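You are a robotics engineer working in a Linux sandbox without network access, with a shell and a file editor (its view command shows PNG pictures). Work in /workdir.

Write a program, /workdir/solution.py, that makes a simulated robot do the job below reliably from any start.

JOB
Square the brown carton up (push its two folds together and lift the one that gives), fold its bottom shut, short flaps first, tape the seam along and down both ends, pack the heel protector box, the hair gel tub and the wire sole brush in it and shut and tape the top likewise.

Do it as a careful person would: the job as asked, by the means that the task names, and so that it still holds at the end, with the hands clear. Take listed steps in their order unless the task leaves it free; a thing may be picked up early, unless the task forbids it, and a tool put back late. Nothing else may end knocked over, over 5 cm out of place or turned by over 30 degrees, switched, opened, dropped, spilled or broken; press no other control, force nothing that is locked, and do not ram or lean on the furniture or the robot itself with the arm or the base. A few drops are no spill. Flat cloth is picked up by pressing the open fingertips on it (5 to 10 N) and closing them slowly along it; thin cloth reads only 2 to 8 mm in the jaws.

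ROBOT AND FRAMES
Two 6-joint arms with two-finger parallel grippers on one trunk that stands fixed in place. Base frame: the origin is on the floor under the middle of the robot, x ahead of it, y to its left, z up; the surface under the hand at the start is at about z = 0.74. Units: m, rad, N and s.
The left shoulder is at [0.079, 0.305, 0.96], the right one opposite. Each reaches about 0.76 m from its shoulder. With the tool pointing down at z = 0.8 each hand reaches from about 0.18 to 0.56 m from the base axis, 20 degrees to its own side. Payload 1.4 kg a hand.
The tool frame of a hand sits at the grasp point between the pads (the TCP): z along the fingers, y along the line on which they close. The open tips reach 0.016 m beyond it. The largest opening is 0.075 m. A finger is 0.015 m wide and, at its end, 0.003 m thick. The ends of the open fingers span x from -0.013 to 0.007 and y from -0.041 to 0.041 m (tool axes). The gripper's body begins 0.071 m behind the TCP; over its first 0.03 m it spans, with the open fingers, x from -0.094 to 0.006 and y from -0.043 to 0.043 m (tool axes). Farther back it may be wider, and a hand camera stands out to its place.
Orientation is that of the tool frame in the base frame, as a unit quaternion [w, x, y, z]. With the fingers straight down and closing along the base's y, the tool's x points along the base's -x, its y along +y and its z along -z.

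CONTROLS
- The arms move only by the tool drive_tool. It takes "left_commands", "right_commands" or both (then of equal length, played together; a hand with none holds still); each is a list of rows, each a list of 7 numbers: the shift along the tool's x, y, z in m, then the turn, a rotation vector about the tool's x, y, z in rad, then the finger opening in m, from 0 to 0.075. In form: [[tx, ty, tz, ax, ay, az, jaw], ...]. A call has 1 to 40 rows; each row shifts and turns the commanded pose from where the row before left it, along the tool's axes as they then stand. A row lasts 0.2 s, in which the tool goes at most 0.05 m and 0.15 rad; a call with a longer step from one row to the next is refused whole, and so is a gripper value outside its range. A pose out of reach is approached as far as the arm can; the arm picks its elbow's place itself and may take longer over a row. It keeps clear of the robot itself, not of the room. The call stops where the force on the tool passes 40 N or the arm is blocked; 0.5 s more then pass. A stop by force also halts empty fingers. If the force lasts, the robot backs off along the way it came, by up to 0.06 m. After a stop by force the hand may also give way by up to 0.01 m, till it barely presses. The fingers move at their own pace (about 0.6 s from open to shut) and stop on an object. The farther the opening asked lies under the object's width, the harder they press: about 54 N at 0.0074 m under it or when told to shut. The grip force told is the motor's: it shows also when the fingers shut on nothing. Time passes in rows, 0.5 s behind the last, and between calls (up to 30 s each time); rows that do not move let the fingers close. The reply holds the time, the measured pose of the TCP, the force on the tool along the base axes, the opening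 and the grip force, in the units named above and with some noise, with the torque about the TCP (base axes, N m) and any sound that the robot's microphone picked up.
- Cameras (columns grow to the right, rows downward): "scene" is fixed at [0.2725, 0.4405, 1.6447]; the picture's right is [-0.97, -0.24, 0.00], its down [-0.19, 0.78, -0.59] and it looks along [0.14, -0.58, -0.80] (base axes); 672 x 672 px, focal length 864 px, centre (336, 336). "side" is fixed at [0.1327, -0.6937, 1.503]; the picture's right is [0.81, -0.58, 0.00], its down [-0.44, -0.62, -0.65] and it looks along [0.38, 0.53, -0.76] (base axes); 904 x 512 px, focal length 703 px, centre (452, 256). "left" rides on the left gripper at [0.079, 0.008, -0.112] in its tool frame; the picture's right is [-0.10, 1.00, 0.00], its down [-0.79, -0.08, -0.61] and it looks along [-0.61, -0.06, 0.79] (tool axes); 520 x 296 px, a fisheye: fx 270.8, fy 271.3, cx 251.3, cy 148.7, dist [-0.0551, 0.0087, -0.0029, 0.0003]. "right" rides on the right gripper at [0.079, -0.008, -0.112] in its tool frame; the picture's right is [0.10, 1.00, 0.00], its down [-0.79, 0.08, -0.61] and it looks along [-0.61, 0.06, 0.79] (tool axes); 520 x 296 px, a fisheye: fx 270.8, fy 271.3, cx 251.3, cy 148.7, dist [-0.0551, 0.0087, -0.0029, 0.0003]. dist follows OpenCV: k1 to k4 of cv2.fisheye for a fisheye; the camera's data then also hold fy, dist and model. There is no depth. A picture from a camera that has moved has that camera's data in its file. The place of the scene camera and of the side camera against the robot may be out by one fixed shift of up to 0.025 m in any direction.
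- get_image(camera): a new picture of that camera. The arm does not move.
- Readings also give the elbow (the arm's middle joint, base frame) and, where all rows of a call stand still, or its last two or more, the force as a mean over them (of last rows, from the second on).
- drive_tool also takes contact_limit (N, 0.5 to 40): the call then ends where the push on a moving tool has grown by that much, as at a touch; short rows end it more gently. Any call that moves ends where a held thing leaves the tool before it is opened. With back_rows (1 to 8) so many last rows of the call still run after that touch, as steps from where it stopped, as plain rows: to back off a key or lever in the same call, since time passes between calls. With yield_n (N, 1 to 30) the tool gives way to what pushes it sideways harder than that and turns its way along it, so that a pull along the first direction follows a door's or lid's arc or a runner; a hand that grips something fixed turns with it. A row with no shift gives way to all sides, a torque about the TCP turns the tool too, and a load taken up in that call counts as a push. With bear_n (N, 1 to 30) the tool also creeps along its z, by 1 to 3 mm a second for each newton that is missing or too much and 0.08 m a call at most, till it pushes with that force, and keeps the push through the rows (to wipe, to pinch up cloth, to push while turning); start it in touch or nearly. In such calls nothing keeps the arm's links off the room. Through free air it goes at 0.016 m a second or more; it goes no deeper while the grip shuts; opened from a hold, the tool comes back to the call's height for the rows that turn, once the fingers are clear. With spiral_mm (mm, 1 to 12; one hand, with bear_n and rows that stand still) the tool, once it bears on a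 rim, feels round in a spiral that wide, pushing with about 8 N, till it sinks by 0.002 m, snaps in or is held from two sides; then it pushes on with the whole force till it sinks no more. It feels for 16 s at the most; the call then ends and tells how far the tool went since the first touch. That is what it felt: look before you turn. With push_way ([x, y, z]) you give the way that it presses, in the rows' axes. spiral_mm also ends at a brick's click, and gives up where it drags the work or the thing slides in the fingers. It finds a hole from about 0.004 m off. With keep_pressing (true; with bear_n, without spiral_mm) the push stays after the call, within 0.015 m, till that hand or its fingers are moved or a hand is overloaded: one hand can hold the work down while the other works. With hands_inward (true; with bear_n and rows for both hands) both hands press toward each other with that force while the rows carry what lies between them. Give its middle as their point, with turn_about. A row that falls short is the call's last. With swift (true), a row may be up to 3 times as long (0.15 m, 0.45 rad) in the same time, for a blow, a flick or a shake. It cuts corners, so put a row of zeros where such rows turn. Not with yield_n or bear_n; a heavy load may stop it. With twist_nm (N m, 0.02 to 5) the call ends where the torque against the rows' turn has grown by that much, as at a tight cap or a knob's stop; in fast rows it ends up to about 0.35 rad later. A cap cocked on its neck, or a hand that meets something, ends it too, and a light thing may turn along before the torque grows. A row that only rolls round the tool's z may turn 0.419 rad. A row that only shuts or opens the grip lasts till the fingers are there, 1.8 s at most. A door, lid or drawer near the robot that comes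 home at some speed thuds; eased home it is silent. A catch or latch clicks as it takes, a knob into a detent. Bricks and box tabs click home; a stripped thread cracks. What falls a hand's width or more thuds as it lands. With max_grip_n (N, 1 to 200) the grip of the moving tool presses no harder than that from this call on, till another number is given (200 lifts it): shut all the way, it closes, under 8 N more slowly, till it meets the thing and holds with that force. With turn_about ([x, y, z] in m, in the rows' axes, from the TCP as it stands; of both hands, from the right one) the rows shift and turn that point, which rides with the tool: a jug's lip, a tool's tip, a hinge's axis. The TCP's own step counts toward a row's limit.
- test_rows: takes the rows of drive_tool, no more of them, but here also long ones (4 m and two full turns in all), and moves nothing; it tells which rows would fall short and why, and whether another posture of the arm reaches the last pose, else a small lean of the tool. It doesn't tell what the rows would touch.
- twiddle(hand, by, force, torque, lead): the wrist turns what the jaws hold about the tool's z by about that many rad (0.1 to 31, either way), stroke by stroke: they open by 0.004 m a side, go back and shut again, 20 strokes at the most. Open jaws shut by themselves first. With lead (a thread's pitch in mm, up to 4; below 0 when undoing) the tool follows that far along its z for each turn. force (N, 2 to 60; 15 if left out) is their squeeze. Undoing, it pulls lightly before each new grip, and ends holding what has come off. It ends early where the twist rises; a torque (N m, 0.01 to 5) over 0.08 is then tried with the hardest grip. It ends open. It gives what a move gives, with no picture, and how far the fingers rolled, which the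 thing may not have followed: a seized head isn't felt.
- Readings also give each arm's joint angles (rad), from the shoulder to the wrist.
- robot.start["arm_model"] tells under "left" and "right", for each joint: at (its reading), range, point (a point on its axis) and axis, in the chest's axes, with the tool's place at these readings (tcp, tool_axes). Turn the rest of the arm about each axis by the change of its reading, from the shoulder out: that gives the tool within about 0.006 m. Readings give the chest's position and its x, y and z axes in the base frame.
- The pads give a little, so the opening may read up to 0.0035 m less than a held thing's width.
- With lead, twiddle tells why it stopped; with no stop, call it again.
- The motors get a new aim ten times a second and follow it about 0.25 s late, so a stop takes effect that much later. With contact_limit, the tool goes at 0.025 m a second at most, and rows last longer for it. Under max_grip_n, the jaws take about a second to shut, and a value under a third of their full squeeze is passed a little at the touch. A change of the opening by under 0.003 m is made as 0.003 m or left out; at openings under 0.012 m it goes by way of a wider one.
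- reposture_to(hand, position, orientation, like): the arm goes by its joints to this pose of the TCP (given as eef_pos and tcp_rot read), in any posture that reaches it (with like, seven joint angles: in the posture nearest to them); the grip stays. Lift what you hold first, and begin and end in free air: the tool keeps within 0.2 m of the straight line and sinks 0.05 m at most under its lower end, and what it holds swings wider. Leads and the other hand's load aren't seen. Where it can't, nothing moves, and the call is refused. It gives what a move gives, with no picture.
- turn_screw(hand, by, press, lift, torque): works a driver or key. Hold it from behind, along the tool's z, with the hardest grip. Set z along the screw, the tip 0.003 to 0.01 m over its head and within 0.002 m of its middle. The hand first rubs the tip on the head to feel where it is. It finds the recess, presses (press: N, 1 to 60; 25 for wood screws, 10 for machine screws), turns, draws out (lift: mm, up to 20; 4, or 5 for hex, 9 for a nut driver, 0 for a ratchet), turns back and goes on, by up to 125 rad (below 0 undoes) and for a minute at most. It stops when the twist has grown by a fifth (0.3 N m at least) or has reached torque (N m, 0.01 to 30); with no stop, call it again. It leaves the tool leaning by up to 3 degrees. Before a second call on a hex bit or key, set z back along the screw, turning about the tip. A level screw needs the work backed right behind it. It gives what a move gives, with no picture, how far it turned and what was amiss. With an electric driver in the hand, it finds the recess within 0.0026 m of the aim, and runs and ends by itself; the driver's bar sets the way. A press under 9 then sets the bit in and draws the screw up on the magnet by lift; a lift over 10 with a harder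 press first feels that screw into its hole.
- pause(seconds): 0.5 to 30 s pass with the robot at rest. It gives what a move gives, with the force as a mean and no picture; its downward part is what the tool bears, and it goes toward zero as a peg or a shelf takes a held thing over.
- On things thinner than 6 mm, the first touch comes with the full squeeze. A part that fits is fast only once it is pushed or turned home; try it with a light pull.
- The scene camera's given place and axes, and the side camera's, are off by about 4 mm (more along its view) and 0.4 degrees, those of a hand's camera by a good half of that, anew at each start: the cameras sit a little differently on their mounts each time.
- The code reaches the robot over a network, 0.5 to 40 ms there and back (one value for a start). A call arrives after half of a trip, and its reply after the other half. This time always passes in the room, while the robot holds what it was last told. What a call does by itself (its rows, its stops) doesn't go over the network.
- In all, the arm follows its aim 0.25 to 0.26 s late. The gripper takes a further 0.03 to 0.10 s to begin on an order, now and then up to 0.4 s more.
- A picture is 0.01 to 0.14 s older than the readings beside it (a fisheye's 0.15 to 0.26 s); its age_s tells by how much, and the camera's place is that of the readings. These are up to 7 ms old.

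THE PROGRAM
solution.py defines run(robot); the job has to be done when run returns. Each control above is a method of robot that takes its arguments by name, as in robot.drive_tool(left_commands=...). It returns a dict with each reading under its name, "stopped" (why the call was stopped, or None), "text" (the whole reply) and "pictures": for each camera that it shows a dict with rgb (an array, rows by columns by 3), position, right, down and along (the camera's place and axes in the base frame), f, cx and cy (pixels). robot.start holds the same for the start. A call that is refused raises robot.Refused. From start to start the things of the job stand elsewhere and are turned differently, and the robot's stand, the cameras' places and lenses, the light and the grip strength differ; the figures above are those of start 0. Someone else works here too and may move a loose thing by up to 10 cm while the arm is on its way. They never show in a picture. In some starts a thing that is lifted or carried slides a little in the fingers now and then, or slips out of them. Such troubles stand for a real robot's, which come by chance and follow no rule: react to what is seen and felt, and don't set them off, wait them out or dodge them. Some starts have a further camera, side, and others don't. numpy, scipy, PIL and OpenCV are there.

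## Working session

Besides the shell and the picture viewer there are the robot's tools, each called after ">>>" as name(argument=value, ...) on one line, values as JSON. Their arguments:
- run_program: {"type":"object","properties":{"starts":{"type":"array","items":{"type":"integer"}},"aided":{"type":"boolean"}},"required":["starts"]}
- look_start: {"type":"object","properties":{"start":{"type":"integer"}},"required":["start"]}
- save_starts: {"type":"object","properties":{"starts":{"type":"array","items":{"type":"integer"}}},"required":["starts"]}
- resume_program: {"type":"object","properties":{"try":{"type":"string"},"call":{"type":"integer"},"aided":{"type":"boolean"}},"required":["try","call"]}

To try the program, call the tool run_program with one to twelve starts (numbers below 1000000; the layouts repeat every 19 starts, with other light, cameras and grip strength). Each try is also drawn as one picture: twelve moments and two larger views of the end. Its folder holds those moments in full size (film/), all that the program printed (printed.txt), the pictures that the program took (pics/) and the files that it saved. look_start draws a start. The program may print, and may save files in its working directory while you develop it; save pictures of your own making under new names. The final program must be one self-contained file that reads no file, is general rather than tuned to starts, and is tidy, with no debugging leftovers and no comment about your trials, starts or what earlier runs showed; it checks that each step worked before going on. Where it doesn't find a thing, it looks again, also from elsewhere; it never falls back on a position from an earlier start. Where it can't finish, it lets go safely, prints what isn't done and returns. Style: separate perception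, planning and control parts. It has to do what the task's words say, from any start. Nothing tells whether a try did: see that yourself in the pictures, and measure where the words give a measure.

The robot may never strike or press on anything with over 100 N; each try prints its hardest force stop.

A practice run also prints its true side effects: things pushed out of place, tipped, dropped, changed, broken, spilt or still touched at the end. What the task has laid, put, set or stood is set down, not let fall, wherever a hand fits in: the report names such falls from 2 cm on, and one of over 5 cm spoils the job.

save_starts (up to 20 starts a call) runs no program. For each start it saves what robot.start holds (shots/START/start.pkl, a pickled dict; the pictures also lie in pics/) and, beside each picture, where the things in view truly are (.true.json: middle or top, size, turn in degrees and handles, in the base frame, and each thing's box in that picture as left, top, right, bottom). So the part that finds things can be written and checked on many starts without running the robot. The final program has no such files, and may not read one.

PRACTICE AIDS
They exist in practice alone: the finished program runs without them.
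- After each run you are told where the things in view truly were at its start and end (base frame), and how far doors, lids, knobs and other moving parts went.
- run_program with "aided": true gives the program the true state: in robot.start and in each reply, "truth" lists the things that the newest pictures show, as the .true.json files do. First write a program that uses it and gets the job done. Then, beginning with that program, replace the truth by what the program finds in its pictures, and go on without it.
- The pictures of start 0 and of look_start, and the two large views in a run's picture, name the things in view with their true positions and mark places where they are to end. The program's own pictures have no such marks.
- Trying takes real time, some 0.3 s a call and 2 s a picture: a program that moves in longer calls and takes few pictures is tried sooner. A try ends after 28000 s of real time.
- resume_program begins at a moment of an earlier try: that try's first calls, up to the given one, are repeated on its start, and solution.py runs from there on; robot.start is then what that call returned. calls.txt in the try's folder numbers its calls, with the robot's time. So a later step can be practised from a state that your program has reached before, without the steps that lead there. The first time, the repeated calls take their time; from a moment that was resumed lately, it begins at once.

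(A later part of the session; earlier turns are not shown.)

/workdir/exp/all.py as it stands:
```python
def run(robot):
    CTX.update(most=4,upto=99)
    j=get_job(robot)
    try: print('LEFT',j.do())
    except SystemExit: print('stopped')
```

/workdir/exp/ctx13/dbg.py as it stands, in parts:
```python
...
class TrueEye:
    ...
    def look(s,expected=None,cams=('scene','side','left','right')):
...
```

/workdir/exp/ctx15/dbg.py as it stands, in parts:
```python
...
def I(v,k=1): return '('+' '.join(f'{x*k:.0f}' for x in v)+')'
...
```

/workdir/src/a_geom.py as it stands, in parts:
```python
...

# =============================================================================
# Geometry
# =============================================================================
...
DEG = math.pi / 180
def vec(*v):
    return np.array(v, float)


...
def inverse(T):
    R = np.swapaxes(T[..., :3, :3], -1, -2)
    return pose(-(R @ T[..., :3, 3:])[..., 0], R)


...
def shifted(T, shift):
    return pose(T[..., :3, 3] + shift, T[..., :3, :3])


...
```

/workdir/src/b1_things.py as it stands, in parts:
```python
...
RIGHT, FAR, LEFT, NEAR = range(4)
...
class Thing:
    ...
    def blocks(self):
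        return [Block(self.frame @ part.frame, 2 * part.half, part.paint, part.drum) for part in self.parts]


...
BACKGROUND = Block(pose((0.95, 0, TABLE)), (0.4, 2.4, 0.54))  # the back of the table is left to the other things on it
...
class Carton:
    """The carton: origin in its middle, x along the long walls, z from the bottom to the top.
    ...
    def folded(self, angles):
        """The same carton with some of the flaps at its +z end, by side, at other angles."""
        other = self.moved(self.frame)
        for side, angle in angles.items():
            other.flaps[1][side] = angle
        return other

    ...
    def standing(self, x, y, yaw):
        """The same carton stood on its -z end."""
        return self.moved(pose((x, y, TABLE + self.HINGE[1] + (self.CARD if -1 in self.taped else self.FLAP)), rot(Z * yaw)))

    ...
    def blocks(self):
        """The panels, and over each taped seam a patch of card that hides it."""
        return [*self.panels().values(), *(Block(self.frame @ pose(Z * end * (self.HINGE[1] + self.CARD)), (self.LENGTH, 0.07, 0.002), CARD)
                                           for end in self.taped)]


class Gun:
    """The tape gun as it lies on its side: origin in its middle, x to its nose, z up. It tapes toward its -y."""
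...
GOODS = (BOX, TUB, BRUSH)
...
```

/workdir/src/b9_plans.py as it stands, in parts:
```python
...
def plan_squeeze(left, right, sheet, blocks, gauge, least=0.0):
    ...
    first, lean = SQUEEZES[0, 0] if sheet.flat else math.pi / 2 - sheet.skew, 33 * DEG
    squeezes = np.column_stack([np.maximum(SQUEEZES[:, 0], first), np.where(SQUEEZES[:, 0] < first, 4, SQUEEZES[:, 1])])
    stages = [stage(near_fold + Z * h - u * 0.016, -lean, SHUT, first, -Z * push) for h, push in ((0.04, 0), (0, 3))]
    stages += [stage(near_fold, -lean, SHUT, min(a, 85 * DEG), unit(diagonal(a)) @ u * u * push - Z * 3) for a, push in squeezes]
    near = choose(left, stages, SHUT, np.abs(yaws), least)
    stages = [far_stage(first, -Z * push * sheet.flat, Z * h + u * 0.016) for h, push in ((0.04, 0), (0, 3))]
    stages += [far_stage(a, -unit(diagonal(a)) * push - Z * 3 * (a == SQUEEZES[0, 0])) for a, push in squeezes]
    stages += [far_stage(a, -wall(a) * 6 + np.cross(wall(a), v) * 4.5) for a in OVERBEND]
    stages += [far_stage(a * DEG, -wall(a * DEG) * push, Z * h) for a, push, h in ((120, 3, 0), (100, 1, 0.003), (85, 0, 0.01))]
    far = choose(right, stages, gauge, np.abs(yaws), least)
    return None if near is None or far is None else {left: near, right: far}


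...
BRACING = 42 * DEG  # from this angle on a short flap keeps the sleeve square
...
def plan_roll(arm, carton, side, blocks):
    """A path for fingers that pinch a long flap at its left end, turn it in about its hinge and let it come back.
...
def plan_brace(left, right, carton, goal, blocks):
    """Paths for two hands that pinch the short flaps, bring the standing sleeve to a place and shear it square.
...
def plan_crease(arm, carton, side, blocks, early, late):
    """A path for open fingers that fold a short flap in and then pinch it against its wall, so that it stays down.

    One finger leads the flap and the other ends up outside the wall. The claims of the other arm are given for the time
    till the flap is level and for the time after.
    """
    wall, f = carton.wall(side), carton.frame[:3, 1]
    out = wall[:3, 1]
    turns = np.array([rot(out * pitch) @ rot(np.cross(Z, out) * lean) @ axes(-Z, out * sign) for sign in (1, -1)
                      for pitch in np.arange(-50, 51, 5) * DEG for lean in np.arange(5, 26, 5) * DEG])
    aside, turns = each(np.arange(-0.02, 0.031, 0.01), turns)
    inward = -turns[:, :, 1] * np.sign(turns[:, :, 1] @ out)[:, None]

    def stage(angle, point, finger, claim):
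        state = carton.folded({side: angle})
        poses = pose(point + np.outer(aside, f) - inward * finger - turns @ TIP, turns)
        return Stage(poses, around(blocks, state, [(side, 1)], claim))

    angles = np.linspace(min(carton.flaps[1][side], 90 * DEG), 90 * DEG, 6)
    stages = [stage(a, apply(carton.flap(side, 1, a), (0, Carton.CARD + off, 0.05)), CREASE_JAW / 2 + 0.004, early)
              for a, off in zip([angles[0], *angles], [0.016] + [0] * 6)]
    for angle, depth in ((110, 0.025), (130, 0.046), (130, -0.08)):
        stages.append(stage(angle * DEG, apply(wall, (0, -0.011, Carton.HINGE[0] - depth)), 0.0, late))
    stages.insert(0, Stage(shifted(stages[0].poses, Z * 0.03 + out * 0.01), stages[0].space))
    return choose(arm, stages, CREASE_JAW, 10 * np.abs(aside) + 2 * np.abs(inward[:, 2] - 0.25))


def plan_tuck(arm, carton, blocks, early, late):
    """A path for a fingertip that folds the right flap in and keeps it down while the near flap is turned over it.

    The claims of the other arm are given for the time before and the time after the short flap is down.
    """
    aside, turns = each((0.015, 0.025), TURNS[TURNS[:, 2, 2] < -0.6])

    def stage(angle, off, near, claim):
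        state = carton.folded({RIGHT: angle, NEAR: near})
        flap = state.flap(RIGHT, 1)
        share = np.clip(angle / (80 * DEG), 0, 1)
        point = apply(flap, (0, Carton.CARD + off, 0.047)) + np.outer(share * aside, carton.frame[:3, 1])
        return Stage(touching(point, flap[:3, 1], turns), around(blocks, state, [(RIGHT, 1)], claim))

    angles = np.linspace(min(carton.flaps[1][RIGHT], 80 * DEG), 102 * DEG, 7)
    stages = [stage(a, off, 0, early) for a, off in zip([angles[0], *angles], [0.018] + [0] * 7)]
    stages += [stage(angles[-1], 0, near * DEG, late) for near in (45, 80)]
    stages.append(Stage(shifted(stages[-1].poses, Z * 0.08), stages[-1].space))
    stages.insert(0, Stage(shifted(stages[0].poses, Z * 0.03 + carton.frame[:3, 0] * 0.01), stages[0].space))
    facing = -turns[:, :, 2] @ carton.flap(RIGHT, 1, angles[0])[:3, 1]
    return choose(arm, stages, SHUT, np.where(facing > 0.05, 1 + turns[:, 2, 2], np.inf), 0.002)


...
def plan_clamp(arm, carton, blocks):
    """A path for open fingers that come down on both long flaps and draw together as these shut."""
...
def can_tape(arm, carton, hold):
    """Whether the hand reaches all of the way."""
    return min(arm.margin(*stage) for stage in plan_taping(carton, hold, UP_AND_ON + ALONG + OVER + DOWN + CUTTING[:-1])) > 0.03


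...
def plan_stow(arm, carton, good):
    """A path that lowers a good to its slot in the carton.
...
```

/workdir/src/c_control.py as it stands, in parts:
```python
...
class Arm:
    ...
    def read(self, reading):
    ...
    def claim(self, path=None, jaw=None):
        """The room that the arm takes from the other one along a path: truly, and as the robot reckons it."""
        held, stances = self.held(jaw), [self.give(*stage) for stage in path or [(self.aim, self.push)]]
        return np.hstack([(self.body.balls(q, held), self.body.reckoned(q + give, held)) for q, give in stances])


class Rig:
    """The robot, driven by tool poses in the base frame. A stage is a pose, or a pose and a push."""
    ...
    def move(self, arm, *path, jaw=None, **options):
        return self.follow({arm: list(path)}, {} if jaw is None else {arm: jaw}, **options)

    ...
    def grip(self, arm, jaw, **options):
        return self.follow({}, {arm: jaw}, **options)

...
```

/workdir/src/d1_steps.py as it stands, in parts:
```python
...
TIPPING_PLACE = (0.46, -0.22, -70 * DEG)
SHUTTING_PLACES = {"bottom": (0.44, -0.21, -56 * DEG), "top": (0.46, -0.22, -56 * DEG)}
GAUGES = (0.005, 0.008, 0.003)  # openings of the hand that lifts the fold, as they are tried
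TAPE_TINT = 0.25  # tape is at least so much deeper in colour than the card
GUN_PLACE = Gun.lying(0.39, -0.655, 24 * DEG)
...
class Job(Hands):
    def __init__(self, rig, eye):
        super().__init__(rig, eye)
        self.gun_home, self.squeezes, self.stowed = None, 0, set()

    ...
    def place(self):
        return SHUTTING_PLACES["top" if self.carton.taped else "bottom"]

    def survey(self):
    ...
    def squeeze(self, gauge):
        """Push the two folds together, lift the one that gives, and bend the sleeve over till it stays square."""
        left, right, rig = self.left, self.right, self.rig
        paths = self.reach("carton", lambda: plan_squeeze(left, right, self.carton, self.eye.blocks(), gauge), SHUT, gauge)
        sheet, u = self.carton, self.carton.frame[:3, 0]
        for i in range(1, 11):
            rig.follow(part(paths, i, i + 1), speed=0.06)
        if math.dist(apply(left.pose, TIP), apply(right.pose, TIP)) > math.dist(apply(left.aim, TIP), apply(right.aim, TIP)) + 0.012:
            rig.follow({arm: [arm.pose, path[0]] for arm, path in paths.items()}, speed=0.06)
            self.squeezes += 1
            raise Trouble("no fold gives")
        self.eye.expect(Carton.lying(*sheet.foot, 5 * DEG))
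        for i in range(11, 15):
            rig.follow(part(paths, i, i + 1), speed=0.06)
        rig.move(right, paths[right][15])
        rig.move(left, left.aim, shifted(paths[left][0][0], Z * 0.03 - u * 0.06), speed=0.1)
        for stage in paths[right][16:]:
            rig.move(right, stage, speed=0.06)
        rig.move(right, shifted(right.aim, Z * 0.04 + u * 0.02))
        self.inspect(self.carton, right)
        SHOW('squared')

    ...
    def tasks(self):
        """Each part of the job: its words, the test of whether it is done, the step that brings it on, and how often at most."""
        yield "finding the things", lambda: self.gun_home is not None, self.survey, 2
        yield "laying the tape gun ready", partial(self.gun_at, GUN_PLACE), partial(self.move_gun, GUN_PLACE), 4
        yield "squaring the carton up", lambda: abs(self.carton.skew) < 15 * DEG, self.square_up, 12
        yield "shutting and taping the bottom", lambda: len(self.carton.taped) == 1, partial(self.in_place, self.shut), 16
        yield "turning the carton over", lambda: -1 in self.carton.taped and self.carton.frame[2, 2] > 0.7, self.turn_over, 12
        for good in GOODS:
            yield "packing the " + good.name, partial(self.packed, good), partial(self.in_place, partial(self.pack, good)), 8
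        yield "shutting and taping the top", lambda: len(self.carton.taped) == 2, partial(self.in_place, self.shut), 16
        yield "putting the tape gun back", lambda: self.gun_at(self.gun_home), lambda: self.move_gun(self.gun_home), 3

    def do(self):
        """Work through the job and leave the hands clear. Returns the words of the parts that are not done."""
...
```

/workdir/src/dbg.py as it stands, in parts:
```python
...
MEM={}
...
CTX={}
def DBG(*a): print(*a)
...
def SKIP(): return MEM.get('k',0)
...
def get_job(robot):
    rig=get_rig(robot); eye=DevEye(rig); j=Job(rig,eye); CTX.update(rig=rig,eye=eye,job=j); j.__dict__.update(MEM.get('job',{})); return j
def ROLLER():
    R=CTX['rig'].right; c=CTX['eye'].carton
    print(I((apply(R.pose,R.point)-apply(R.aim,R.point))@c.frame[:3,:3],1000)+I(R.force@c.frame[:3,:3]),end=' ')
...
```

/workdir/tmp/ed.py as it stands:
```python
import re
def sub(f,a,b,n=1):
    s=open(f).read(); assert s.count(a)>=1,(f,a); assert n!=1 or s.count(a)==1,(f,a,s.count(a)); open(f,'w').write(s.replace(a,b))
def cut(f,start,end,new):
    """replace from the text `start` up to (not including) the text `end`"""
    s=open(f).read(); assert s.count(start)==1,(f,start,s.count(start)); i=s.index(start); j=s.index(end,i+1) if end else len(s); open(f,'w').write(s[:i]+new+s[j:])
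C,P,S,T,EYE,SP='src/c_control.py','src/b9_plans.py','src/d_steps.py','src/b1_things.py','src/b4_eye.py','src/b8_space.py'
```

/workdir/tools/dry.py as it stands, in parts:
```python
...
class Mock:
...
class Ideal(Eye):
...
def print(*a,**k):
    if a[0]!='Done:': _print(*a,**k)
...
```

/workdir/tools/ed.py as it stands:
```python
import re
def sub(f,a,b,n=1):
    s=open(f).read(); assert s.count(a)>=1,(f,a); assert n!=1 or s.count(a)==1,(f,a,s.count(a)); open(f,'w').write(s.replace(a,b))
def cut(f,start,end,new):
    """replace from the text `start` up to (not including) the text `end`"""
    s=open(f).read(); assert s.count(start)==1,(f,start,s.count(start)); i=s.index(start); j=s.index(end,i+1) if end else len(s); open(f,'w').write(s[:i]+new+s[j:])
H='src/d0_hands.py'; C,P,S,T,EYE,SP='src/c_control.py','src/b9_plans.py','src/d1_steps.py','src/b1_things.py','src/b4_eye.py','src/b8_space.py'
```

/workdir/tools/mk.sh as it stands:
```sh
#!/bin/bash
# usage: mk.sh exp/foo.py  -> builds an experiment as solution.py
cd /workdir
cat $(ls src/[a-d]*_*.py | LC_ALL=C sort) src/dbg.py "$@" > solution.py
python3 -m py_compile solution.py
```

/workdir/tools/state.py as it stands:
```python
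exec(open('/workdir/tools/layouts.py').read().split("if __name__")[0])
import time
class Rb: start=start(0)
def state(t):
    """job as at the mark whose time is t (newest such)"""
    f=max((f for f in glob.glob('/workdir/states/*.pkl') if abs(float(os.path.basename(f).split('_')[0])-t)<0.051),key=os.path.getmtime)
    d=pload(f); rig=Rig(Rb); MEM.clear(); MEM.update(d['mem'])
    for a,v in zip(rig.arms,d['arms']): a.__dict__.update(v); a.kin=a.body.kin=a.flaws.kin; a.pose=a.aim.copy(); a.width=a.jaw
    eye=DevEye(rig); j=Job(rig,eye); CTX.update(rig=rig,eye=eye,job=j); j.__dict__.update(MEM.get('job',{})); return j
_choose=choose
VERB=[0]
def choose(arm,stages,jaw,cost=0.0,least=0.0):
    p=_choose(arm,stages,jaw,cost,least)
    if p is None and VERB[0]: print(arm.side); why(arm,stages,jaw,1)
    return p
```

```bash
cd /workdir && cat > tmp/e.py <<'E'
exec(open('tools/ed.py').read())
sub(P,"((120, 3, 0), (100, 1, 0.003), (85, 0, 0.01))]","((120, 3, 0), (105, 0, 0.004), (95, 0, 0.04))]")
sub(S,'''        for stage in paths[right][16:]:
            rig.move(right, stage, speed=0.06)
        rig.move(right, shifted(right.aim, Z * 0.04 + u * 0.02))
''','''        for stage in paths[right][16:-2]:
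            rig.move(right, stage, speed=0.06)
        rig.grip(right, 0.02)  # the fold may have caught between the fingers
        rig.move(right, *paths[right][-2:], speed=0.08)
''')
sub(S,"abs(self.carton.skew) < 15 * DEG","abs(self.carton.skew) < 25 * DEG")
sub(P,'''# =============================================================================
# Planning: taking things''','''def can_shut(left, right, carton, blocks):
    """Whether the hands can do all that has to be done at the open end of the carton where it stands."""
    creased = carton.folded({LEFT: 85 * DEG})
    if not (can_tape(right, carton, inverse(Gun.TAPING[0])) and plan_clamp(left, carton, blocks)
            and plan_roll(left, creased.folded({NEAR: 38 * DEG}), FAR, blocks)):
        return False
    roll, brace = plan_roll(left, creased, NEAR, blocks), plan_brace(left, right, carton, carton.frame, blocks)
    return bool(roll and brace and plan_crease(left, carton.folded({LEFT: -12 * DEG, RIGHT: BRACING}), LEFT, blocks,
                                               *(right.claim([stage], 0.004) for stage in brace[right][8:10]))
                and plan_tuck(right, creased, blocks, left.claim(roll[2:3], 0.004), left.claim(roll[3:], 0.016))
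                and all(plan_stow(right, carton, good) for good in GOODS if carton.taped))


def shutting_place(left, right, taped, blocks):
    """The place nearest to the best one where the carton can be shut, if possible even when it stands a little off."""
    carton, best = Carton(np.eye(4), taped=taped), SHUTTING_PLACES[len(taped)]
    carton.flaps[-1] += 90 * DEG * len(taped)
    changes = [vec(x, y, yaw * DEG) for x in (0, 0.015, -0.015, 0.03) for y in (0, -0.02, 0.02) for yaw in (0, 6, -6)]
    places = [best + change for change in sorted(changes, key=lambda change: np.linalg.norm(change * (1, 1, 0.2)))]
    places = (place for place in places if can_shut(left, right, carton.standing(*place), blocks))
    places = list(islice(places, 1))
    return places[0] if places else best


# =============================================================================
# Planning: taking things''')
E
python3 tmp/e.py; head -22 src/a_geom.py; cat tools/dry.py | cut -c1-200
```

```text
import copy
import math
from functools import partial

import cv2
import numpy as np
from scipy import linalg, ndimage
from scipy.spatial.transform import Rotation

# =============================================================================
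# Geometry
# =============================================================================

X, Y, Z = np.eye(3)
DEG = math.pi / 180


def vec(*v):
    return np.array(v, float)


def unit(v):
"""dry run of the steps with ideal outcomes and random flaws: python3 tools/dry.py 0 4 ... (start = layout + 19*seed)"""
exec(open('/workdir/tools/state.py').read())
import sys,traceback
GUNS={1:(0.40,-0.48,-8),2:(0.55,-0.449,14),4:(0.459,-0.564,-11),7:(0.41,-0.55,0),8:(0.5,-0.5,-20),9:(0.48,-0.53,8),10:(0.55,-0.65,3),11:(0.55,-0.6,-10),12:(0.57,-0.595,7),13:(0.55,-0.54,0),14:(0.4,-0.
class Mock:
    Refused=KeyError; n=0; t=0.0
    def __init__(s,i): s.start=start(i)
    def reply(s): s.n+=1; return dict(s.start,stopped=None,text='heard: snap',time_s=s.t)
    def drive_tool(s,**k):
        for h in ('left_commands','right_commands'):
            if h in k:
                r=np.array(k[h]); assert 1<=len(r)<=40 and np.linalg.norm(r[:,:3],axis=1).max()<=0.05 and np.linalg.norm(r[:,3:6],axis=1).max()<=0.15,(h,np.linalg.norm(r[:,:3],axis=1).max(),np.linalg.
        s.t+=0.5+0.2*len(r); return s.reply()
    def pause(s,**k): return s.reply()
    def reposture_to(s,**k): return s.reply()
NEAREST={}
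def ideal(self,*a,**k):
    for arm,p in a[0].items():
        m=min(arm.flaws.nominal.margin(arm.loaded(*(x if isinstance(x,tuple) else (x,NO_FORCE)))) for x in p)
        if m<0.01: print('!!MARGIN',arm.side,round(m,3),traceback.extract_stack()[-3].name,end=' ')
        if CTX['eye'].clutter:
            d=Obstacles(CTX['eye'].clutter).distances(arm.body.balls(arm.kin.joints(np.array([x[0] if isinstance(x,tuple) else x for x in p])),arm.held())).min()
            if d<NEAREST.get('d',9): NEAREST.update(d=round(d,3),at=[f.name for f in traceback.extract_stack()[-5:-2]])
    r=_follow(self,*a,**k)
    for x in self.arms: x.pose=x.aim.copy(); x.q=x.kin.joints(x.aim); x.width=max(x.jaw,CTX.get('girth',0.0036))
    return r
Rig.follow=ideal
Rig.note=lambda self,r: setattr(self,'reply',r) or r
class Ideal(Eye):
    def __init__(s,rig,i):
        Eye.__init__(s,rig); s.th=th=truth(i%19)
        if 'red tape gun' not in th: x,y,a=GUNS[i%19]; th['red tape gun']=dict(centre=vec(x,y,0.769),yaw=a,size=[.3,.13,.058])
        s.expect(true_sheet(th) if 'brown carton' in th else Carton.lying(0.37,-0.06,-108*DEG,88*DEG))
        for n in NAMES:
            if NAMES[n] in th: Eye.set_down(s,n,true_frame(th,n))
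        s.clutter=true_blocks(th,False,NAMES.values())
        rng=np.random.default_rng(i)
        for a in rig.arms:
            if i>=19: a.calibrate(a.flaws.nudged(Flaws.SPREAD*rng.normal(0,0.9,19)))
    def look(s,*a,**k): pass
    def seen(s,*a): return True
    def lost(s,*a): return False
    def set_down(s,name,goal): Eye.set_down(s,name,goal); print('' if name=='gun' or s.packed(name) else '[relay '+name[:4]+']',end='')
    def see_held(s,name,arm,hold): return hold
def SHOW(*a): pass
_take=Hands.take
def take(s,arm,kind,plan):
    CTX['girth']=kind.girth; p=_take(s,arm,kind,plan); CTX.pop('girth'); return p
Hands.take=take
def bear(s,arm,look=False):
    l=s.loads[arm]; arm.carry(placed(l.hold,l.kind.balls),l.kind.weight,apply(l.hold,l.kind.heavy_at)); return l
Hands.bear=bear
_print=print
def print(*a,**k):
    if a[0]!='Done:': _print(*a,**k)
REC=MARK=GOOD=ROLLER=DBG=SHOW
if __name__=='__main__':
  for i in map(int,sys.argv[1:]):
    r=Mock(i%19); rig=Rig(r); eye=Ideal(rig,i); MEM.clear(); j=Job(rig,eye); CTX.update(rig=rig,eye=eye,job=j,woes=0,most=3); t0=time.time(); NEAREST.clear()
    print(i,*[I((a.flaws.numbers[3:6])/DEG) for a in rig.arms],end=' ')
    try: print(j.do(),r.n,'calls',round(r.t),'s; cpu',round(time.time()-t0),NEAREST if NEAREST.get('d',1)<0.02 else '')
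    except Trouble as e: print('TROUBLE',e,[f.name for f in traceback.extract_tb(e.__traceback__)][2:])
    except SystemExit: print('GIVEN UP')
    except KeyError as e: print('missing',e)
```

```bash
cd /workdir && cat > tmp/v.py <<'E'
exec(open('/workdir/tools/dry.py').read().split("if __name__")[0])
def fails(left,right,carton,blocks):
    creased = carton.folded({LEFT: 85 * DEG})
    if not can_tape(right, carton, inverse(Gun.TAPING[0])): return 't'
    if not plan_clamp(left, carton, blocks): return 'c'
    if not plan_roll(left, creased.folded({NEAR: 38 * DEG}), FAR, blocks): return 'F'
    roll=plan_roll(left, creased, NEAR, blocks)
    if not roll: return 'N'
    brace=plan_brace(left, right, carton, carton.frame, blocks)
    if not brace: return 'b'
    if not plan_crease(left, carton.folded({LEFT: -12 * DEG, RIGHT: BRACING}), LEFT, blocks,*(right.claim([stage], 0.004) for stage in brace[right][8:10])): return 'L'
    if not plan_tuck(right, creased, blocks, left.claim(roll[2:3], 0.004), left.claim(roll[3:], 0.016)): return 'R'
    if not all(plan_stow(right, carton, good) for good in GOODS if carton.taped): return 's'
    return '.'
for i in map(int,sys.argv[1:]):
    r=Mock(i%19); rig=Rig(r); eye=Ideal(rig,i); blocks=[BACKGROUND]+Gun.blocks(GUN_PLACE); t0=time.time()
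    print(i,*[I((a.flaws.numbers[3:6])/DEG) for a in rig.arms])
    for taped in ((),(-1,)):
        c=Carton(np.eye(4),taped=taped); c.flaps[-1]+=90*DEG*len(taped)
        print('  ',' | '.join(' '.join(''.join(fails(*rig.arms,c.standing(x,y,yaw*DEG),blocks) for y in (-0.18,-0.22,-0.26)) for x in (0.42,0.44,0.46,0.48)) for yaw in (-62,-56,-50)),round(time.time()-t0))
E
(python3 tmp/v.py 0 26 33 40 > tmp/o1 &  python3 tmp/v.py 21 28 35 45 > tmp/o2; wait; cat tmp/o1 tmp/o2)
```

```text
0 (0 0 0) (0 0 0)
   ..L ..L .LL .LL | ... ..L ..L .LL | FFR ..R .RR RRL 16
   FF. F.. ..L ..L | FFF FF. ... ..L | FFF FFF F.s ..s 32
26 (5 3 -1) (-3 2 2)
   ... ... ..L .LL | ... ... ... ..L | F.R .RR RRR RRR 24
   FFF FF. FF. F.. | FFF FFF F.. F.. | FFF FFF FFs F.R 32
33 (0 -4 3) (-4 -2 2)
   LLL LLL LLL LLL | LLL LLL LLL LLL | FLL LLL LLL LLL 10
   FFL FLL LLL LLL | FFF FLL LLL LLL | FFF FFF FLL LLL 18
40 (2 -2 -3) (1 0 -1)
   ..L .LL .LL LLL | ... ..L ..L .LL | FF. ..R ..L .RL 16
   FF. F.. ..L .LL | FFF FF. ... ..L | FFF FFF F.. ..t 31
21 (5 -0 -2) (-3 0 -0)
   ... ..L ..L .LL | ... ... ..L ..L | FFR ..R .RR RRR 19
   FFF FF. F.. F.L | FFF FF. F.. F.. | FFF FFF FF. N.s 29
28 (-2 1 2) (3 -1 2)
   ..L ..L .LL .LL | F.. ... ..L .LL | FFF ... ..R .RL 17
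   FF. F.. ..L ..L | FFF FF. F.. ..L | FFF FFF F.s ..s 34
35 (2 3 0) (-3 -2 -0)
   ... ... ... ..L | ... ... ... ..L | FRR RRR RRR RRR 23
   FFF FF. F.. F.. | FFF FF. F.. F.. | FFF FFF FFR ..R 33
45 (3 -0 1) (-5 -2 4)
   LLL LLL LLL LLL | LLL LLL LLL LLL | FRR RRR RRR RRL 13
   FFL FLL FLL LLL | FFF FFL FLL LLL | FFF FFF F.R .RR 22
```

```bash
cd /workdir && sed -n 1,150p src/b8_space.py | grep -v '^\s*$' | sed -n 1,85p; cat > tmp/f.py <<'E'
exec(open('/workdir/tmp/v.py').read().split("for i in map")[0])
VERB[0]=1
for i,taped,pl in ((33,(),(0.44,-0.21,-56)),(45,(),(0.44,-0.21,-56)),(0,(),(0.48,-0.26,-56)),(0,(-1,),(0.44,-0.18,-56)),(26,(-1,),(0.46,-0.18,-56)),(35,(),(0.44,-0.22,-50))):
    r=Mock(i%19); rig=Rig(r); eye=Ideal(rig,i); blocks=[BACKGROUND]+Gun.blocks(GUN_PLACE)
    c=Carton(np.eye(4),taped=taped); c.flaps[-1]+=90*DEG*len(taped)
    print(i,taped,pl,fails(*rig.arms,c.standing(pl[0],pl[1],pl[2]*DEG),blocks))
E
python3 tmp/f.py
```

```text
# =============================================================================
# Planning: the room that the arms need
# =============================================================================
class Body:
    """The links and the hand of one arm as balls: rows of x, y, z and radius."""
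    UPRIGHT = vec(0, 0, math.pi / 2, 0, math.pi / 2, 0)
    # Link, and the ball's place ahead of and above the shoulder in the upright posture.
    LINKS = [(0, -0.02, -0.055, 0.06), (0, 0, 0, 0.05), (1, 0, 0.09, 0.04), (1, 0, 0.18, 0.04), (1, 0, 0.264, 0.052), (2, 0.05, 0.315, 0.048),
             (2, 0.11, 0.324, 0.036), (2, 0.155, 0.324, 0.036), (2, 0.2, 0.324, 0.036), (2, 0.245, 0.324, 0.046),
             (3, 0.315, 0.372, 0.038), (4, 0.319, 0.324, 0.038)]
    PALM = ([(-0.044, 0, -0.128, 0.033), (0.08, 0, -0.114, 0.018), (0.045, 0, -0.12, 0.008), (0.015, 0, -0.125, 0.008)]
            + [(x, y, -0.084, 0.019) for x in (-0.077, -0.044, -0.011) for y in (-0.026, 0, 0.026)]
            + [(-0.088, y, -0.076, 0.009) for y in (-0.037, -0.012, 0.012, 0.037)])
    FINGER = np.array([(-0.003, 0.002, 0.011, 0.005), (-0.0035, 0.0025, 0.0055, 0.006), (-0.004, 0.003, 0.0, 0.007),
                       (-0.006, 0.004, -0.0075, 0.008), (-0.008, 0.005, -0.015, 0.009), (-0.0085, 0.006, -0.024, 0.01),
                       (-0.009, 0.007, -0.033, 0.011), (-0.026, 0.007, -0.036, 0.011), (-0.0105, 0.008, -0.045, 0.012),
                       (-0.012, 0.009, -0.056, 0.013), (-0.04, 0.009, -0.056, 0.013), (-0.068, 0.009, -0.06, 0.013)])
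    FIXED = 2  # so many of the first balls stay where they are
    ENDS = 14  # so many of the last balls are the slim ends of the two fingers
    # The robot keeps its links and its hand so much farther from the other arm.
    GUARD = vec(*[0.008] * 10, 0.026, 0.01), np.full(len(PALM) + 2 * len(FINGER), -0.005)
    def __init__(self, kin):
        self.kin = self.nominal = kin
        back = [inverse(T) for T in kin.frames(self.UPRIGHT)]
        shoulder = apply(inverse(back[0]), kin.points[1])
        self.owner = [link[0] for link in self.LINKS]
        self.centres = np.array([(*apply(back[i], shoulder + vec(x, 0, z)), 1) for i, x, z, _ in self.LINKS])
        self.radii = [link[3] for link in self.LINKS]
    def hand(self, jaw):
        fingers = np.stack([(self.FINGER + vec(0, jaw / 2, 0, 0)) * vec(1, s, 1, 1) for s in (1, -1)], 1)
        return np.vstack([self.PALM, fingers[::-1].reshape(-1, 4)])
    def balls(self, q, held, kin=None):
        """The arm's balls in a posture, followed by those that ride on the tool."""
        frames = (kin or self.kin).frames(q)
        links = (frames[..., self.owner, :, :] @ self.centres[:, :, None])[..., 0]
        links[..., 3] = self.radii
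        return np.concatenate([links, placed(frames[..., -1, :, :] @ self.kin.home, held)], -2)
    def reckoned(self, q, held):
        """The balls that the robot itself keeps off the other arm in a posture told; it knows of no flaws and no cargo."""
        links, hand = self.GUARD
        balls = self.balls(q, held, self.nominal)
        balls[..., 3] += np.concatenate([links, np.full(len(held) - len(hand), -1), hand])
        return balls
def placed(T, balls):
    balls = np.asarray(balls, float).reshape(-1, 4)
    centres = apply(T, balls[:, :3])
    return np.concatenate([centres, np.broadcast_to(balls[:, 3:], centres.shape[:-1] + (1,))], -1)
def apart(a, b):
    """The least distance between two sets of balls."""
    p, q = a[..., :3], b[..., :3]
    squares = (p * p).sum(-1)[..., None] + (q * q).sum(-1)[..., None, :] - 2 * p @ np.swapaxes(q, -1, -2)
    return (np.sqrt(np.maximum(squares, 0)) - a[..., :, None, 3] - b[..., None, :, 3]).min((-1, -2))
class Obstacles:
    """Blocks to keep clear of, blocks that the fingertips may touch, and perhaps the other arm's claim."""
    ARM_GAP = 0.006
    def __init__(self, blocks, claim=None, touched=()):
        self.count = len(blocks)
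        blocks = [*blocks, *touched]
        back = inverse(np.array([b.frame for b in blocks]))
        self.turns, self.shifts = back[:, :3, :3].reshape(-1, 3).T, back[:, :3, 3].ravel()
        self.halves = np.array([b.half for b in blocks]).ravel()
        self.claim = claim
    def distances(self, balls):
        """Rows for the balls, columns for the blocks."""
        d = np.abs(balls[..., :3] @ self.turns + self.shifts) - self.halves
        x, y, z = d[..., 0::3], d[..., 1::3], d[..., 2::3]
        outside = np.sqrt(np.maximum(x, 0) ** 2 + np.maximum(y, 0) ** 2 + np.maximum(z, 0) ** 2)
        d = outside + np.minimum(np.maximum(np.maximum(x, y), z), 0) - balls[..., 3:]
        d[..., -Body.ENDS:, self.count:] = np.inf
        return d
    def room(self, body, held, q, give=0.0):
        """How far an arm stays from all this in a posture, in which its joints give way by so much."""
        balls = body.balls(q, held)
        room = self.distances(balls[..., Body.FIXED:, :]).min((-1, -2))
        if self.claim is None:
            return room
        return np.minimum(room, np.minimum(apart(balls, self.claim[0]), apart(body.reckoned(q + give, held), self.claim[1])) - self.ARM_GAP)
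def find_route(body, held, obstacles, start, goal, wanted=0.03):
    """Postures that lead from one posture to another with room to spare, or None."""
    kin = body.kin
    low, high = np.minimum(kin.limits[:, 0] + 0.1, np.minimum(start, goal)), np.maximum(kin.limits[:, 1] - 0.1, np.maximum(start, goal))
    low[2] = min(0.5, start[2], goal[2])
    weights = vec(0.45, 0.45, 0.35, 0.2, 0.17, 0.08)
    ends = [(q, obstacles.room(body, held, q) - 0.002) for q in (start, goal)]
    rng = np.random.default_rng(0)
left
 z (-34 -74 -58) x (53 36 -77) rooms (57 30 21 21 6 -1 -2 0 -3 -3 40) ball,block 22 11 (-3)
33 () (0.44, -0.21, -56) L
left
 z (-29 -71 -64) x (59 40 -71) rooms (60 32 23 27 17 5 1 -1 2 2 40) ball,block 50 12 (7)
45 () (0.44, -0.21, -56) L
left
no reach; best -0.46522168631021865 [-0.47, -0.33, 0.45, 0.43, 0.44, 0.45, 0.45, 0.45, 0.45, 0.39]
left
 z (81 4 -58) x (53 36 77) rooms (30 21 5 -9 -24 -34 -34 -25 -11 -9 5) ball,block 27 16 (-14)
0 () (0.48, -0.26, -56) L
left
 z (81 -59 -5) x (58 80 -13) rooms (82 70 70 51 29 12 4 -16 3 18 45) ball,block 7 12 (-16)
0 (-1,) (0.44, -0.18, -56) F
left
no reach; best 0.023998816535675926 [0.86, 0.97, 0.97, 0.89, 0.74, 0.55, 0.3, 0.02, 0.29, 0.64, 0.62]
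26 (-1,) (0.46, -0.18, -56) F
right
 z (32 -32 -89) x (-43 79 -44) rooms (57 26 26 29 33 36 29 19 10 10 10 35) ball,block 22 10 (10)
35 () (0.44, -0.22, -50) R
```

```bash
cd /workdir && cat > tmp/e.py <<'E'
exec(open('tools/ed.py').read())
sub(P,"10 * np.abs(aside) + 2 * np.abs(inward[:, 2] - 0.25))","10 * np.abs(aside) + 2 * np.abs(inward[:, 2] - 0.25), -0.006)")
sub(P,"np.where(facing > 0.05, 1 + turns[:, 2, 2], np.inf), 0.002)","np.where(facing > 0.05, 1 + turns[:, 2, 2], np.inf), -0.002)")
sub('src/a_geom.py',"from functools import partial\n","from functools import partial\nfrom itertools import islice\n")
sub(S,'''SHUTTING_PLACES = {"bottom": (0.44, -0.21, -56 * DEG), "top": (0.46, -0.22, -56 * DEG)}\n''','')
sub(P,'''def can_shut(''','''SHUTTING_PLACES = vec(0.44, -0.21, -56 * DEG), vec(0.465, -0.225, -56 * DEG)  # x, y and yaw for the bottom and for the top


def can_shut(''')
sub(S,'''        return SHUTTING_PLACES["top" if self.carton.taped else "bottom"]
''','''        """Where the open end of the carton is worked on."""
        taped = (-1,) if self.carton.taped else ()
        if taped not in self.places:
            blocks = self.eye.blocks(but=[good.name for good in GOODS if taped])
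            self.places[taped] = shutting_place(self.left, self.right, taped, blocks)
            DBG('place', I(self.places[taped] * (1000, 1000, 1 / DEG)))
        return self.places[taped]
''')
sub(S,"self.gun_home, self.squeezes, self.stowed = None, 0, set()","self.gun_home, self.squeezes, self.places, self.stowed = None, 0, {}, set()")
E
python3 tmp/e.py; tools/mk.sh exp/all.py
cat > tools/places.py <<'E'
exec(open('/workdir/tools/dry.py').read().split("if __name__")[0])
E
sed -n 2,13p tmp/v.py >> tools/places.py
cat >> tools/places.py <<'E'
if __name__=='__main__':
  for i in map(int,sys.argv[1:]):
    r=Mock(i%19); rig=Rig(r); eye=Ideal(rig,i); blocks=[BACKGROUND]+Gun.blocks(GUN_PLACE); t0=time.time()
    for taped,xs,ys in (((),(0.42,0.44,0.46),(-0.17,-0.19,-0.21,-0.23)),((-1,),(0.46,0.48,0.5),(-0.2,-0.22,-0.24,-0.26))):
        c=Carton(np.eye(4),taped=taped); c.flaps[-1]+=90*DEG*len(taped)
        print(len(taped),i,' | '.join(' '.join(''.join(fails(*rig.arms,c.standing(x,y,yaw*DEG),blocks) for y in ys) for x in xs) for yaw in (-66,-61,-56,-51)),flush=True)
E
nohup python3 tools/places.py 0 26 33 40 21 28 35 45 52 59 > tmp/o1 2>&1 &
```

```text
(no output)
```

>>> resume_program(try="094_start7", call=251, aided=true)

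```text
start 7: the program crashed; ended at 272 s after 0 calls; force stops 0; side effects: none; picture: runs/095_start7/film.png
truly, at the start (base frame, m): brown carton middle [0.346, -0.212, 0.742], turned -65.0 degrees; heel protector box middle [0.439, 0.009, 0.764], turned 12.0 degrees; brown carton inside top [0.307, -0.23, 0.808], turned -65.0 degrees; hair gel tub middle [0.363, 0.072, 0.766], turned 9.0 degrees; wire sole brush middle [0.389, 0.157, 0.761], turned 6.0 degrees; brown carton left bottom flap middle [0.261, -0.213, 0.748], turned to 0.0 degrees (shut 90.0, open 0.0); brown carton front bottom flap middle [0.272, -0.247, 0.742], turned to 0.0 degrees (shut 90.0, open 0.0); brown carton left wall middle [0.331, -0.181, 0.748], turned to 2.0 degrees (shut 90.0, open 0.0); brown carton back bottom flap middle [0.327, -0.365, 0.75], turned to 0.0 degrees (shut 90.0, open 0.0); brown carton back wall middle [0.401, -0.33, 0.75], turned to 178.0 degrees (shut 90.0, open 0.0); brown carton right bottom flap middle [0.346, -0.395, 0.744], turned to -0.0 degrees (shut 90.0, open 0.0); brown carton left top flap middle [0.401, -0.148, 0.748], turned to 0.0 degrees (shut 90.0, open 0.0); brown carton front top flap middle [0.419, -0.178, 0.742], turned to 0.0 degrees (shut 90.0, open 0.0); brown carton right wall middle [0.416, -0.362, 0.744], turned to 2.0 degrees (shut 90.0, open 0.0); brown carton back top flap middle [0.474, -0.296, 0.75], turned to 0.0 degrees (shut 90.0, open 0.0); brown carton right top flap middle [0.486, -0.329, 0.744], turned to -0.0 degrees (shut 90.0, open 0.0)
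truly, at the end (base frame, m): brown carton middle [0.37, -0.26, 0.854], turned -53.0 degrees; heel protector box middle [0.439, 0.009, 0.764], turned 12.0 degrees; brown carton inside top [0.424, -0.22, 0.896], turned -53.0 degrees; hair gel tub middle [0.363, 0.072, 0.766], turned 9.0 degrees; wire sole brush middle [0.389, 0.157, 0.761], turned 6.0 degrees; brown carton left bottom flap middle [0.382, -0.164, 0.9], turned to 86.3 degrees (shut 90.0, open 0.0); brown carton left wall middle [0.362, -0.138, 0.854], turned to 90.3 degrees (shut 90.0, open 0.0); brown carton back bottom flap middle [0.461, -0.191, 0.929], turned to 36.9 degrees (shut 90.0, open 0.0); brown carton front bottom flap middle [0.384, -0.25, 0.931], turned to 30.3 degrees (shut 90.0, open 0.0); red tape gun middle [0.392, -0.656, 0.769], turned 24.0 degrees; brown carton back wall middle [0.477, -0.179, 0.854], turned to 89.7 degrees (shut 90.0, open 0.0); brown carton left top flap middle [0.363, -0.139, 0.777], turned to 1.1 degrees (shut 90.0, open 0.0); brown carton right bottom flap middle [0.465, -0.275, 0.901], turned to 84.4 degrees (shut 90.0, open 0.0); brown carton right wall middle [0.485, -0.301, 0.854], turned to 90.3 degrees (shut 90.0, open 0.0); goods board middle [0.403, 0.076, 0.744], turned 9.0 degrees; brown carton back top flap middle [0.477, -0.179, 0.773], turned to 0.1 degrees (shut 90.0, open 0.0)
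truly, parts that move: brown carton left bottom flap turns from 90 (shut) to 0 (open) degrees: 0 at the start, -23.3 to 158.7 on the way, 86.3 at the end; brown carton front bottom flap turns from 90 (shut) to 0 (open) degrees: 0 at the start, -0.8 to 42.4 on the way, 30.3 at the end; brown carton left wall turns from 90 (shut) to 0 (open) degrees: 2 at the start, 2 to 135 on the way, 90.3 at the end; brown carton back bottom flap turns from 90 (shut) to 0 (open) degrees: 0 at the start, -11.8 to 41.5 on the way, 36.9 at the end; brown carton back wall turns from 90 (shut) to 0 (open) degrees: 178 at the start, 45 to 178 on the way, 89.7 at the end; brown carton right bottom flap turns from 90 (shut) to 0 (open) degrees: -0 at the start, -3 to 100.4 on the way, 84.4 at the end; brown carton left top flap turns from 90 (shut) to 0 (open) degrees: 0 at the start, 0 to 3.6 on the way, 1.1 at the end; brown carton front top flap turns from 90 (shut) to 0 (open) degrees: 0 at the start, -1.3 to 2.3 on the way, 1.4 at the end
Traceback (most recent call last):
  File "solution.py", line 2927, in run
    try: print('LEFT',j.do())
                      ~~~~^^
  File "solution.py", line 2672, in do
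    while left_over and self.achieve(*left_over[0][1:]):
                        ~~~~~~~~~~~~^^^^^^^^^^^^^^^^^^^
  File "solution.py", line 2209, in achieve
    step()
    ~~~~^^
  File "solution.py", line 2360, in in_place
    step()
    ~~~~^^
  File "solution.py", line 2511, in shut
    self.tape()
    ~~~~~~~~~^^
  File "solution.py", line 2566, in tape
    if not self.eye.knows("gun") or self.eye.lost("gun") or not self.plan_gun(Gun.TAPING):
                                    ~~~~~~~~~~~~~^^^^^^^
  File "solution.py", line 937, in lost
    support, count = (fit or self.fit).support(name)
                     ^^^^^^^^^^^^^^^^^^^^^^^^^
AttributeError: 'NoneType' object has no attribute 'support'
```

```bash
cd /workdir && python3 - <<'E'
exec(open('tools/ed.py').read())
sub('src/dbg.py',"j.__dict__.update(MEM.get('job',{})); return j","j.__dict__.update(MEM.get('job',{}))\n    if 'eye' in MEM: eye.look()\n    return j")
E
cat > exp/all.py <<'E'
def run(robot):
    CTX.update(most=4,upto=99)
    j=get_job(robot)
    try: builtins.print('LEFT',j.do()[:1])
    except SystemExit: builtins.print('stopped at task',SKIP())
E
tools/mk.sh exp/all.py; cat tmp/o1
```

```text
Traceback (most recent call last):
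  File "/workdir/tools/places.py", line 19, in <module>
    print(len(taped),i,' | '.join(' '.join(''.join(fails(*rig.arms,c.standing(x,y,yaw*DEG),blocks) for y in ys) for x in xs) for yaw in (-66,-61,-56,-51)),flush=True)
                       ~~~~~~~~~~^^^^^^^^^^^^^^^^^^^^^^^^^^^^^^^^^^^^^^^^^^^^^^^^^^^^^^^^^^^^^^^^^^^^^^^^^^^^^^^^^^^^^^^^^^^^^^^^^^^^^^^^^^^^^^^^^^^^^^^^^
  File "/workdir/tools/places.py", line 19, in <genexpr>
    print(len(taped),i,' | '.join(' '.join(''.join(fails(*rig.arms,c.standing(x,y,yaw*DEG),blocks) for y in ys) for x in xs) for yaw in (-66,-61,-56,-51)),flush=True)
                                  ~~~~~~~~^^^^^^^^^^^^^^^^^^^^^^^^^^^^^^^^^^^^^^^^^^^^^^^^^^^^^^^^^^^^^^^^^^^^^^^^^^^^^^^^^^
  File "/workdir/tools/places.py", line 19, in <genexpr>
    print(len(taped),i,' | '.join(' '.join(''.join(fails(*rig.arms,c.standing(x,y,yaw*DEG),blocks) for y in ys) for x in xs) for yaw in (-66,-61,-56,-51)),flush=True)
                                           ~~~~~~~^^^^^^^^^^^^^^^^^^^^^^^^^^^^^^^^^^^^^^^^^^^^^^^^^^^^^^^^^^^^^
TypeError: sequence item 0: expected str instance, NoneType found
```

>>> resume_program(try="094_start7", call=251, aided=true)

```text
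start 7: the program ran to its end; ended at 1019 s after 614 calls; force stops 0; side effects: heel box broken; picture: runs/096_start7/film.png
truly, at the start (base frame, m): brown carton middle [0.346, -0.212, 0.742], turned -65.0 degrees; heel protector box middle [0.439, 0.009, 0.764], turned 12.0 degrees; brown carton inside top [0.307, -0.23, 0.808], turned -65.0 degrees; hair gel tub middle [0.363, 0.072, 0.766], turned 9.0 degrees; wire sole brush middle [0.389, 0.157, 0.761], turned 6.0 degrees; brown carton left bottom flap middle [0.261, -0.213, 0.748], turned to 0.0 degrees (shut 90.0, open 0.0); brown carton front bottom flap middle [0.272, -0.247, 0.742], turned to 0.0 degrees (shut 90.0, open 0.0); brown carton left wall middle [0.331, -0.181, 0.748], turned to 2.0 degrees (shut 90.0, open 0.0); brown carton back bottom flap middle [0.327, -0.365, 0.75], turned to 0.0 degrees (shut 90.0, open 0.0); brown carton back wall middle [0.401, -0.33, 0.75], turned to 178.0 degrees (shut 90.0, open 0.0); brown carton right bottom flap middle [0.346, -0.395, 0.744], turned to -0.0 degrees (shut 90.0, open 0.0); brown carton left top flap middle [0.401, -0.148, 0.748], turned to 0.0 degrees (shut 90.0, open 0.0); brown carton front top flap middle [0.419, -0.178, 0.742], turned to 0.0 degrees (shut 90.0, open 0.0); brown carton right wall middle [0.416, -0.362, 0.744], turned to 2.0 degrees (shut 90.0, open 0.0); brown carton back top flap middle [0.474, -0.296, 0.75], turned to 0.0 degrees (shut 90.0, open 0.0); brown carton right top flap middle [0.486, -0.329, 0.744], turned to -0.0 degrees (shut 90.0, open 0.0)
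truly, at the end (base frame, m): brown carton middle [0.519, -0.173, 0.79], turned -55.0 degrees; red tape gun middle [0.38, -0.568, 0.769], turned -11.0 degrees; goods board middle [0.403, 0.076, 0.744], turned 9.0 degrees; brown carton back wall middle [0.409, -0.249, 0.79], turned to 90.2 degrees (shut 90.0, open 0.0); brown carton back top flap middle [0.436, -0.231, 0.839], turned to 88.9 degrees (shut 90.0, open 0.0); brown carton right top flap middle [0.503, -0.268, 0.834], turned to 89.6 degrees (shut 90.0, open 0.0); brown carton right wall middle [0.522, -0.295, 0.79], turned to 89.8 degrees (shut 90.0, open 0.0); brown carton front top flap middle [0.492, -0.192, 0.839], turned to 89.0 degrees (shut 90.0, open 0.0); brown carton left top flap middle [0.425, -0.155, 0.834], turned to 89.6 degrees (shut 90.0, open 0.0)
truly, parts that move: brown carton left bottom flap turns from 90 (shut) to 0 (open) degrees: 0 at the start, 0 to 90 on the way, 89.6 at the end; brown carton front bottom flap turns from 90 (shut) to 0 (open) degrees: 0 at the start, 0 to 90.4 on the way, 89.8 at the end; brown carton left wall turns from 90 (shut) to 0 (open) degrees: 2 at the start, 2 to 90.3 on the way, 89.8 at the end; brown carton back bottom flap turns from 90 (shut) to 0 (open) degrees: 0 at the start, 0 to 90.4 on the way, 90 at the end; brown carton back wall turns from 90 (shut) to 0 (open) degrees: 178 at the start, 89.7 to 178 on the way, 90.2 at the end; brown carton right bottom flap turns from 90 (shut) to 0 (open) degrees: -0 at the start, -0 to 90 on the way, 89.6 at the end; brown carton left top flap turns from 90 (shut) to 0 (open) degrees: 0 at the start, -24.3 to 156.6 on the way, 89.6 at the end; brown carton front top flap turns from 90 (shut) to 0 (open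) degrees: 0 at the start, -10.7 to 89 on the way, 89 at the end
LEFT []
```

```bash
cd /workdir; cut -c1-220 runs/096_start7/dev.txt
```

```text
resume at [271.9      0.309   -0.0517   1.0729   0.2819  -0.5536   0.9917] nearest 0.0003464101615137373
place (440 -210 -56)
  EYE@285 C(0 1 1)0 sk1 (19 0 0 0)[0.65 635]
took gun 0.022
  EYE@297 C(0 -1 1)0 sk1 (20 0 0 -1)[0.59 678]
  EYE@310 C(-2 -1 2)1 sk0 (2 0 -7 2)[0.46 753]
[clamp] c(423 -218 854) yaw-53  sk0 +(90 90 90 90)
  EYE@332 C(-1 -1 1)1 sk0 (2 3 -7 2)[0.48 761] gun(1 -1 -1)-29[0.58 280]
held ('(-3 -1 -1)', '(-0 -0 1)')
felt (-0 -0 6)
felt (-0 -0 0)
felt (-2 2 0)
  <snap>tints [np.float32(0.75), np.float32(0.75), np.float32(0.77), np.float32(0.84), np.float32(0.71)]
[taped] c(423 -217 854) yaw-52  sk0 +(90 90 0 90)
<t435.4 c362> Done: shutting and taping the bottom
nudge left (3, 0.074, np.float64(0.06)) c(453 -199 855) yaw-71 z(-1 -1 100) sk1 +(90 90 90 90) -(-1 1 1 -0)
[nudged] c(453 -193 854) yaw-69  sk0 +(90 90 90 90)
<t458.5 c380> clasp c(420 -220 809) yaw-100 z(98 -17 -0) sk-0 +(90 90 90 90) -(-1 1 -1 0) (0.45, 0.0226, 0.023) (0.17, 0.0191, 0.0203)
[tipped] c(420 -221 808) yaw-100 z(98 -17 0) sk0 +(0 90 90 90)
<t488.8 c408> place (465 -225 -56)
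carry right c(465 -225 792) yaw-56 z(0 0 100) sk-0 +(-1 1 2 3) -(90 90 90 90) (0.15, 0.0074, 0.0074)
[carried] c(474 -233 790) yaw-54  sk0 +(0 1 1 1)
<t516.8 c429> Done: turning the carton over
  <crack>took heel protector box 0.0441
relayed heel protector box (301 -87 740)
<t542.1 c452> took heel protector box 0.043
  EYE@563 box(6 3 3)0[0.67 96]
held ('(-1 3 1)', '(0 1 -0)')
release (-25 -13 -20) (-5 -0 -6)
   good ('(-12 -12 -0)', -180, 3)
<t580.3 c489> Done: packing the heel protector box
took hair gel tub 0.0525
  EYE@599 C(-5 -3 1)0 sk0 (-1 -1 -1 -1)[0.67 939]
held ('(-1 0 0)', '(0 -3 0)')
release (65 -17 -22) (-2 3 -1)
  EYE@618 box(7 6 -2)1[0.08 19]
   good ('(63 -14 1)', -119, 0)
<t619.0 c528> Done: packing the hair gel tub
  EYE@625 box(7 5 -2)1[0.16 7]
took wire sole brush 0.0287
relayed wire sole brush (301 -61 741)
<t640.6 c550>   EYE@650 box(7 5 -2)1[0.08 5]
took wire sole brush 0.029
held ('(2 3 1)', '(5 -2 -0)')
release (38 44 -18) (-7 -2 -3)
  EYE@683 box(1 1 -2)7[0.35 7]
   good ('(15 43 1)', -5, 0)
<t684.6 c592> Done: packing the wire sole brush
[both] c(470 -242 790) yaw-57  sk0 +(-2 -1 -24 0)
[sheared] c(464 -224 790) yaw-56  sk0 +(-3 -1 -23 0)
[square] c(464 -223 790) yaw-56  sk0 +(-3 -1 -23 0)
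[turned] c(463 -223 790) yaw-56  sk0 +(40 -1 -23 0)
[braced] c(463 -223 790) yaw-56  sk0 +(40 -1 -10 0)
[pinched 0.0241] c(464 -222 791) yaw-54 z(-1 0 100) sk0 +(15 -1 157 0)
  EYE@740 C(1 -1 0)0 sk0 (-1 -1 -29 0)[0.63 667]
[creased] c(463 -220 790) yaw-55  sk0 +(17 -1 86 0)
<t742.1 c645> A step did not work: the fingers missed a flap
   @t757.6 shut>crease_left_flap>brace>pinch 
[again] c(463 -220 790) yaw-55  sk0 +(17 -1 86 0)
<t772.8 c674>   EYE@784 C(0 -1 0)0 sk0 (0 -1 58 -1)[0.65 727]
[trapped] c(468 -216 790) yaw-54  sk0 +(85 -1 86 36)
<t816.0 c712>   EYE@838 C(1 -1 -1)0 sk1 (-1 -1 -20 -1)[0.57 712]
[rolled] c(468 -217 790) yaw-55  sk0 +(85 38 86 36)
<t840.3 c731> took gun 0.022
  EYE@875 C(-1 0 1)2 sk2 (0 -1 -1 8)[0.43 779]
[clamp] c(469 -217 790) yaw-55  sk0 +(89 82 89 83)
  EYE@894 C(0 -1 1)2 sk1 (-1 -1 -1 8)[0.46 766] gun(1 -2 -1)22[0.54 269]
held ('(-1 0 -1)', '(-1 -0 -0)')
felt (-0 -0 5)
felt (-0 -0 0)
  <snap, rip>felt (1 -2 -0)
  <snap>tints [np.float32(0.71), np.float32(0.71), np.float32(0.79), np.float32(0.64), np.float32(0.58)]
[taped] c(464 -211 790) yaw-55  sk0 +(90 89 90 89)
<t995.1 c839> Done: shutting and taping the top
took gun 0.0217
<t1015.1 c862> Done: putting the tape gun back
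```

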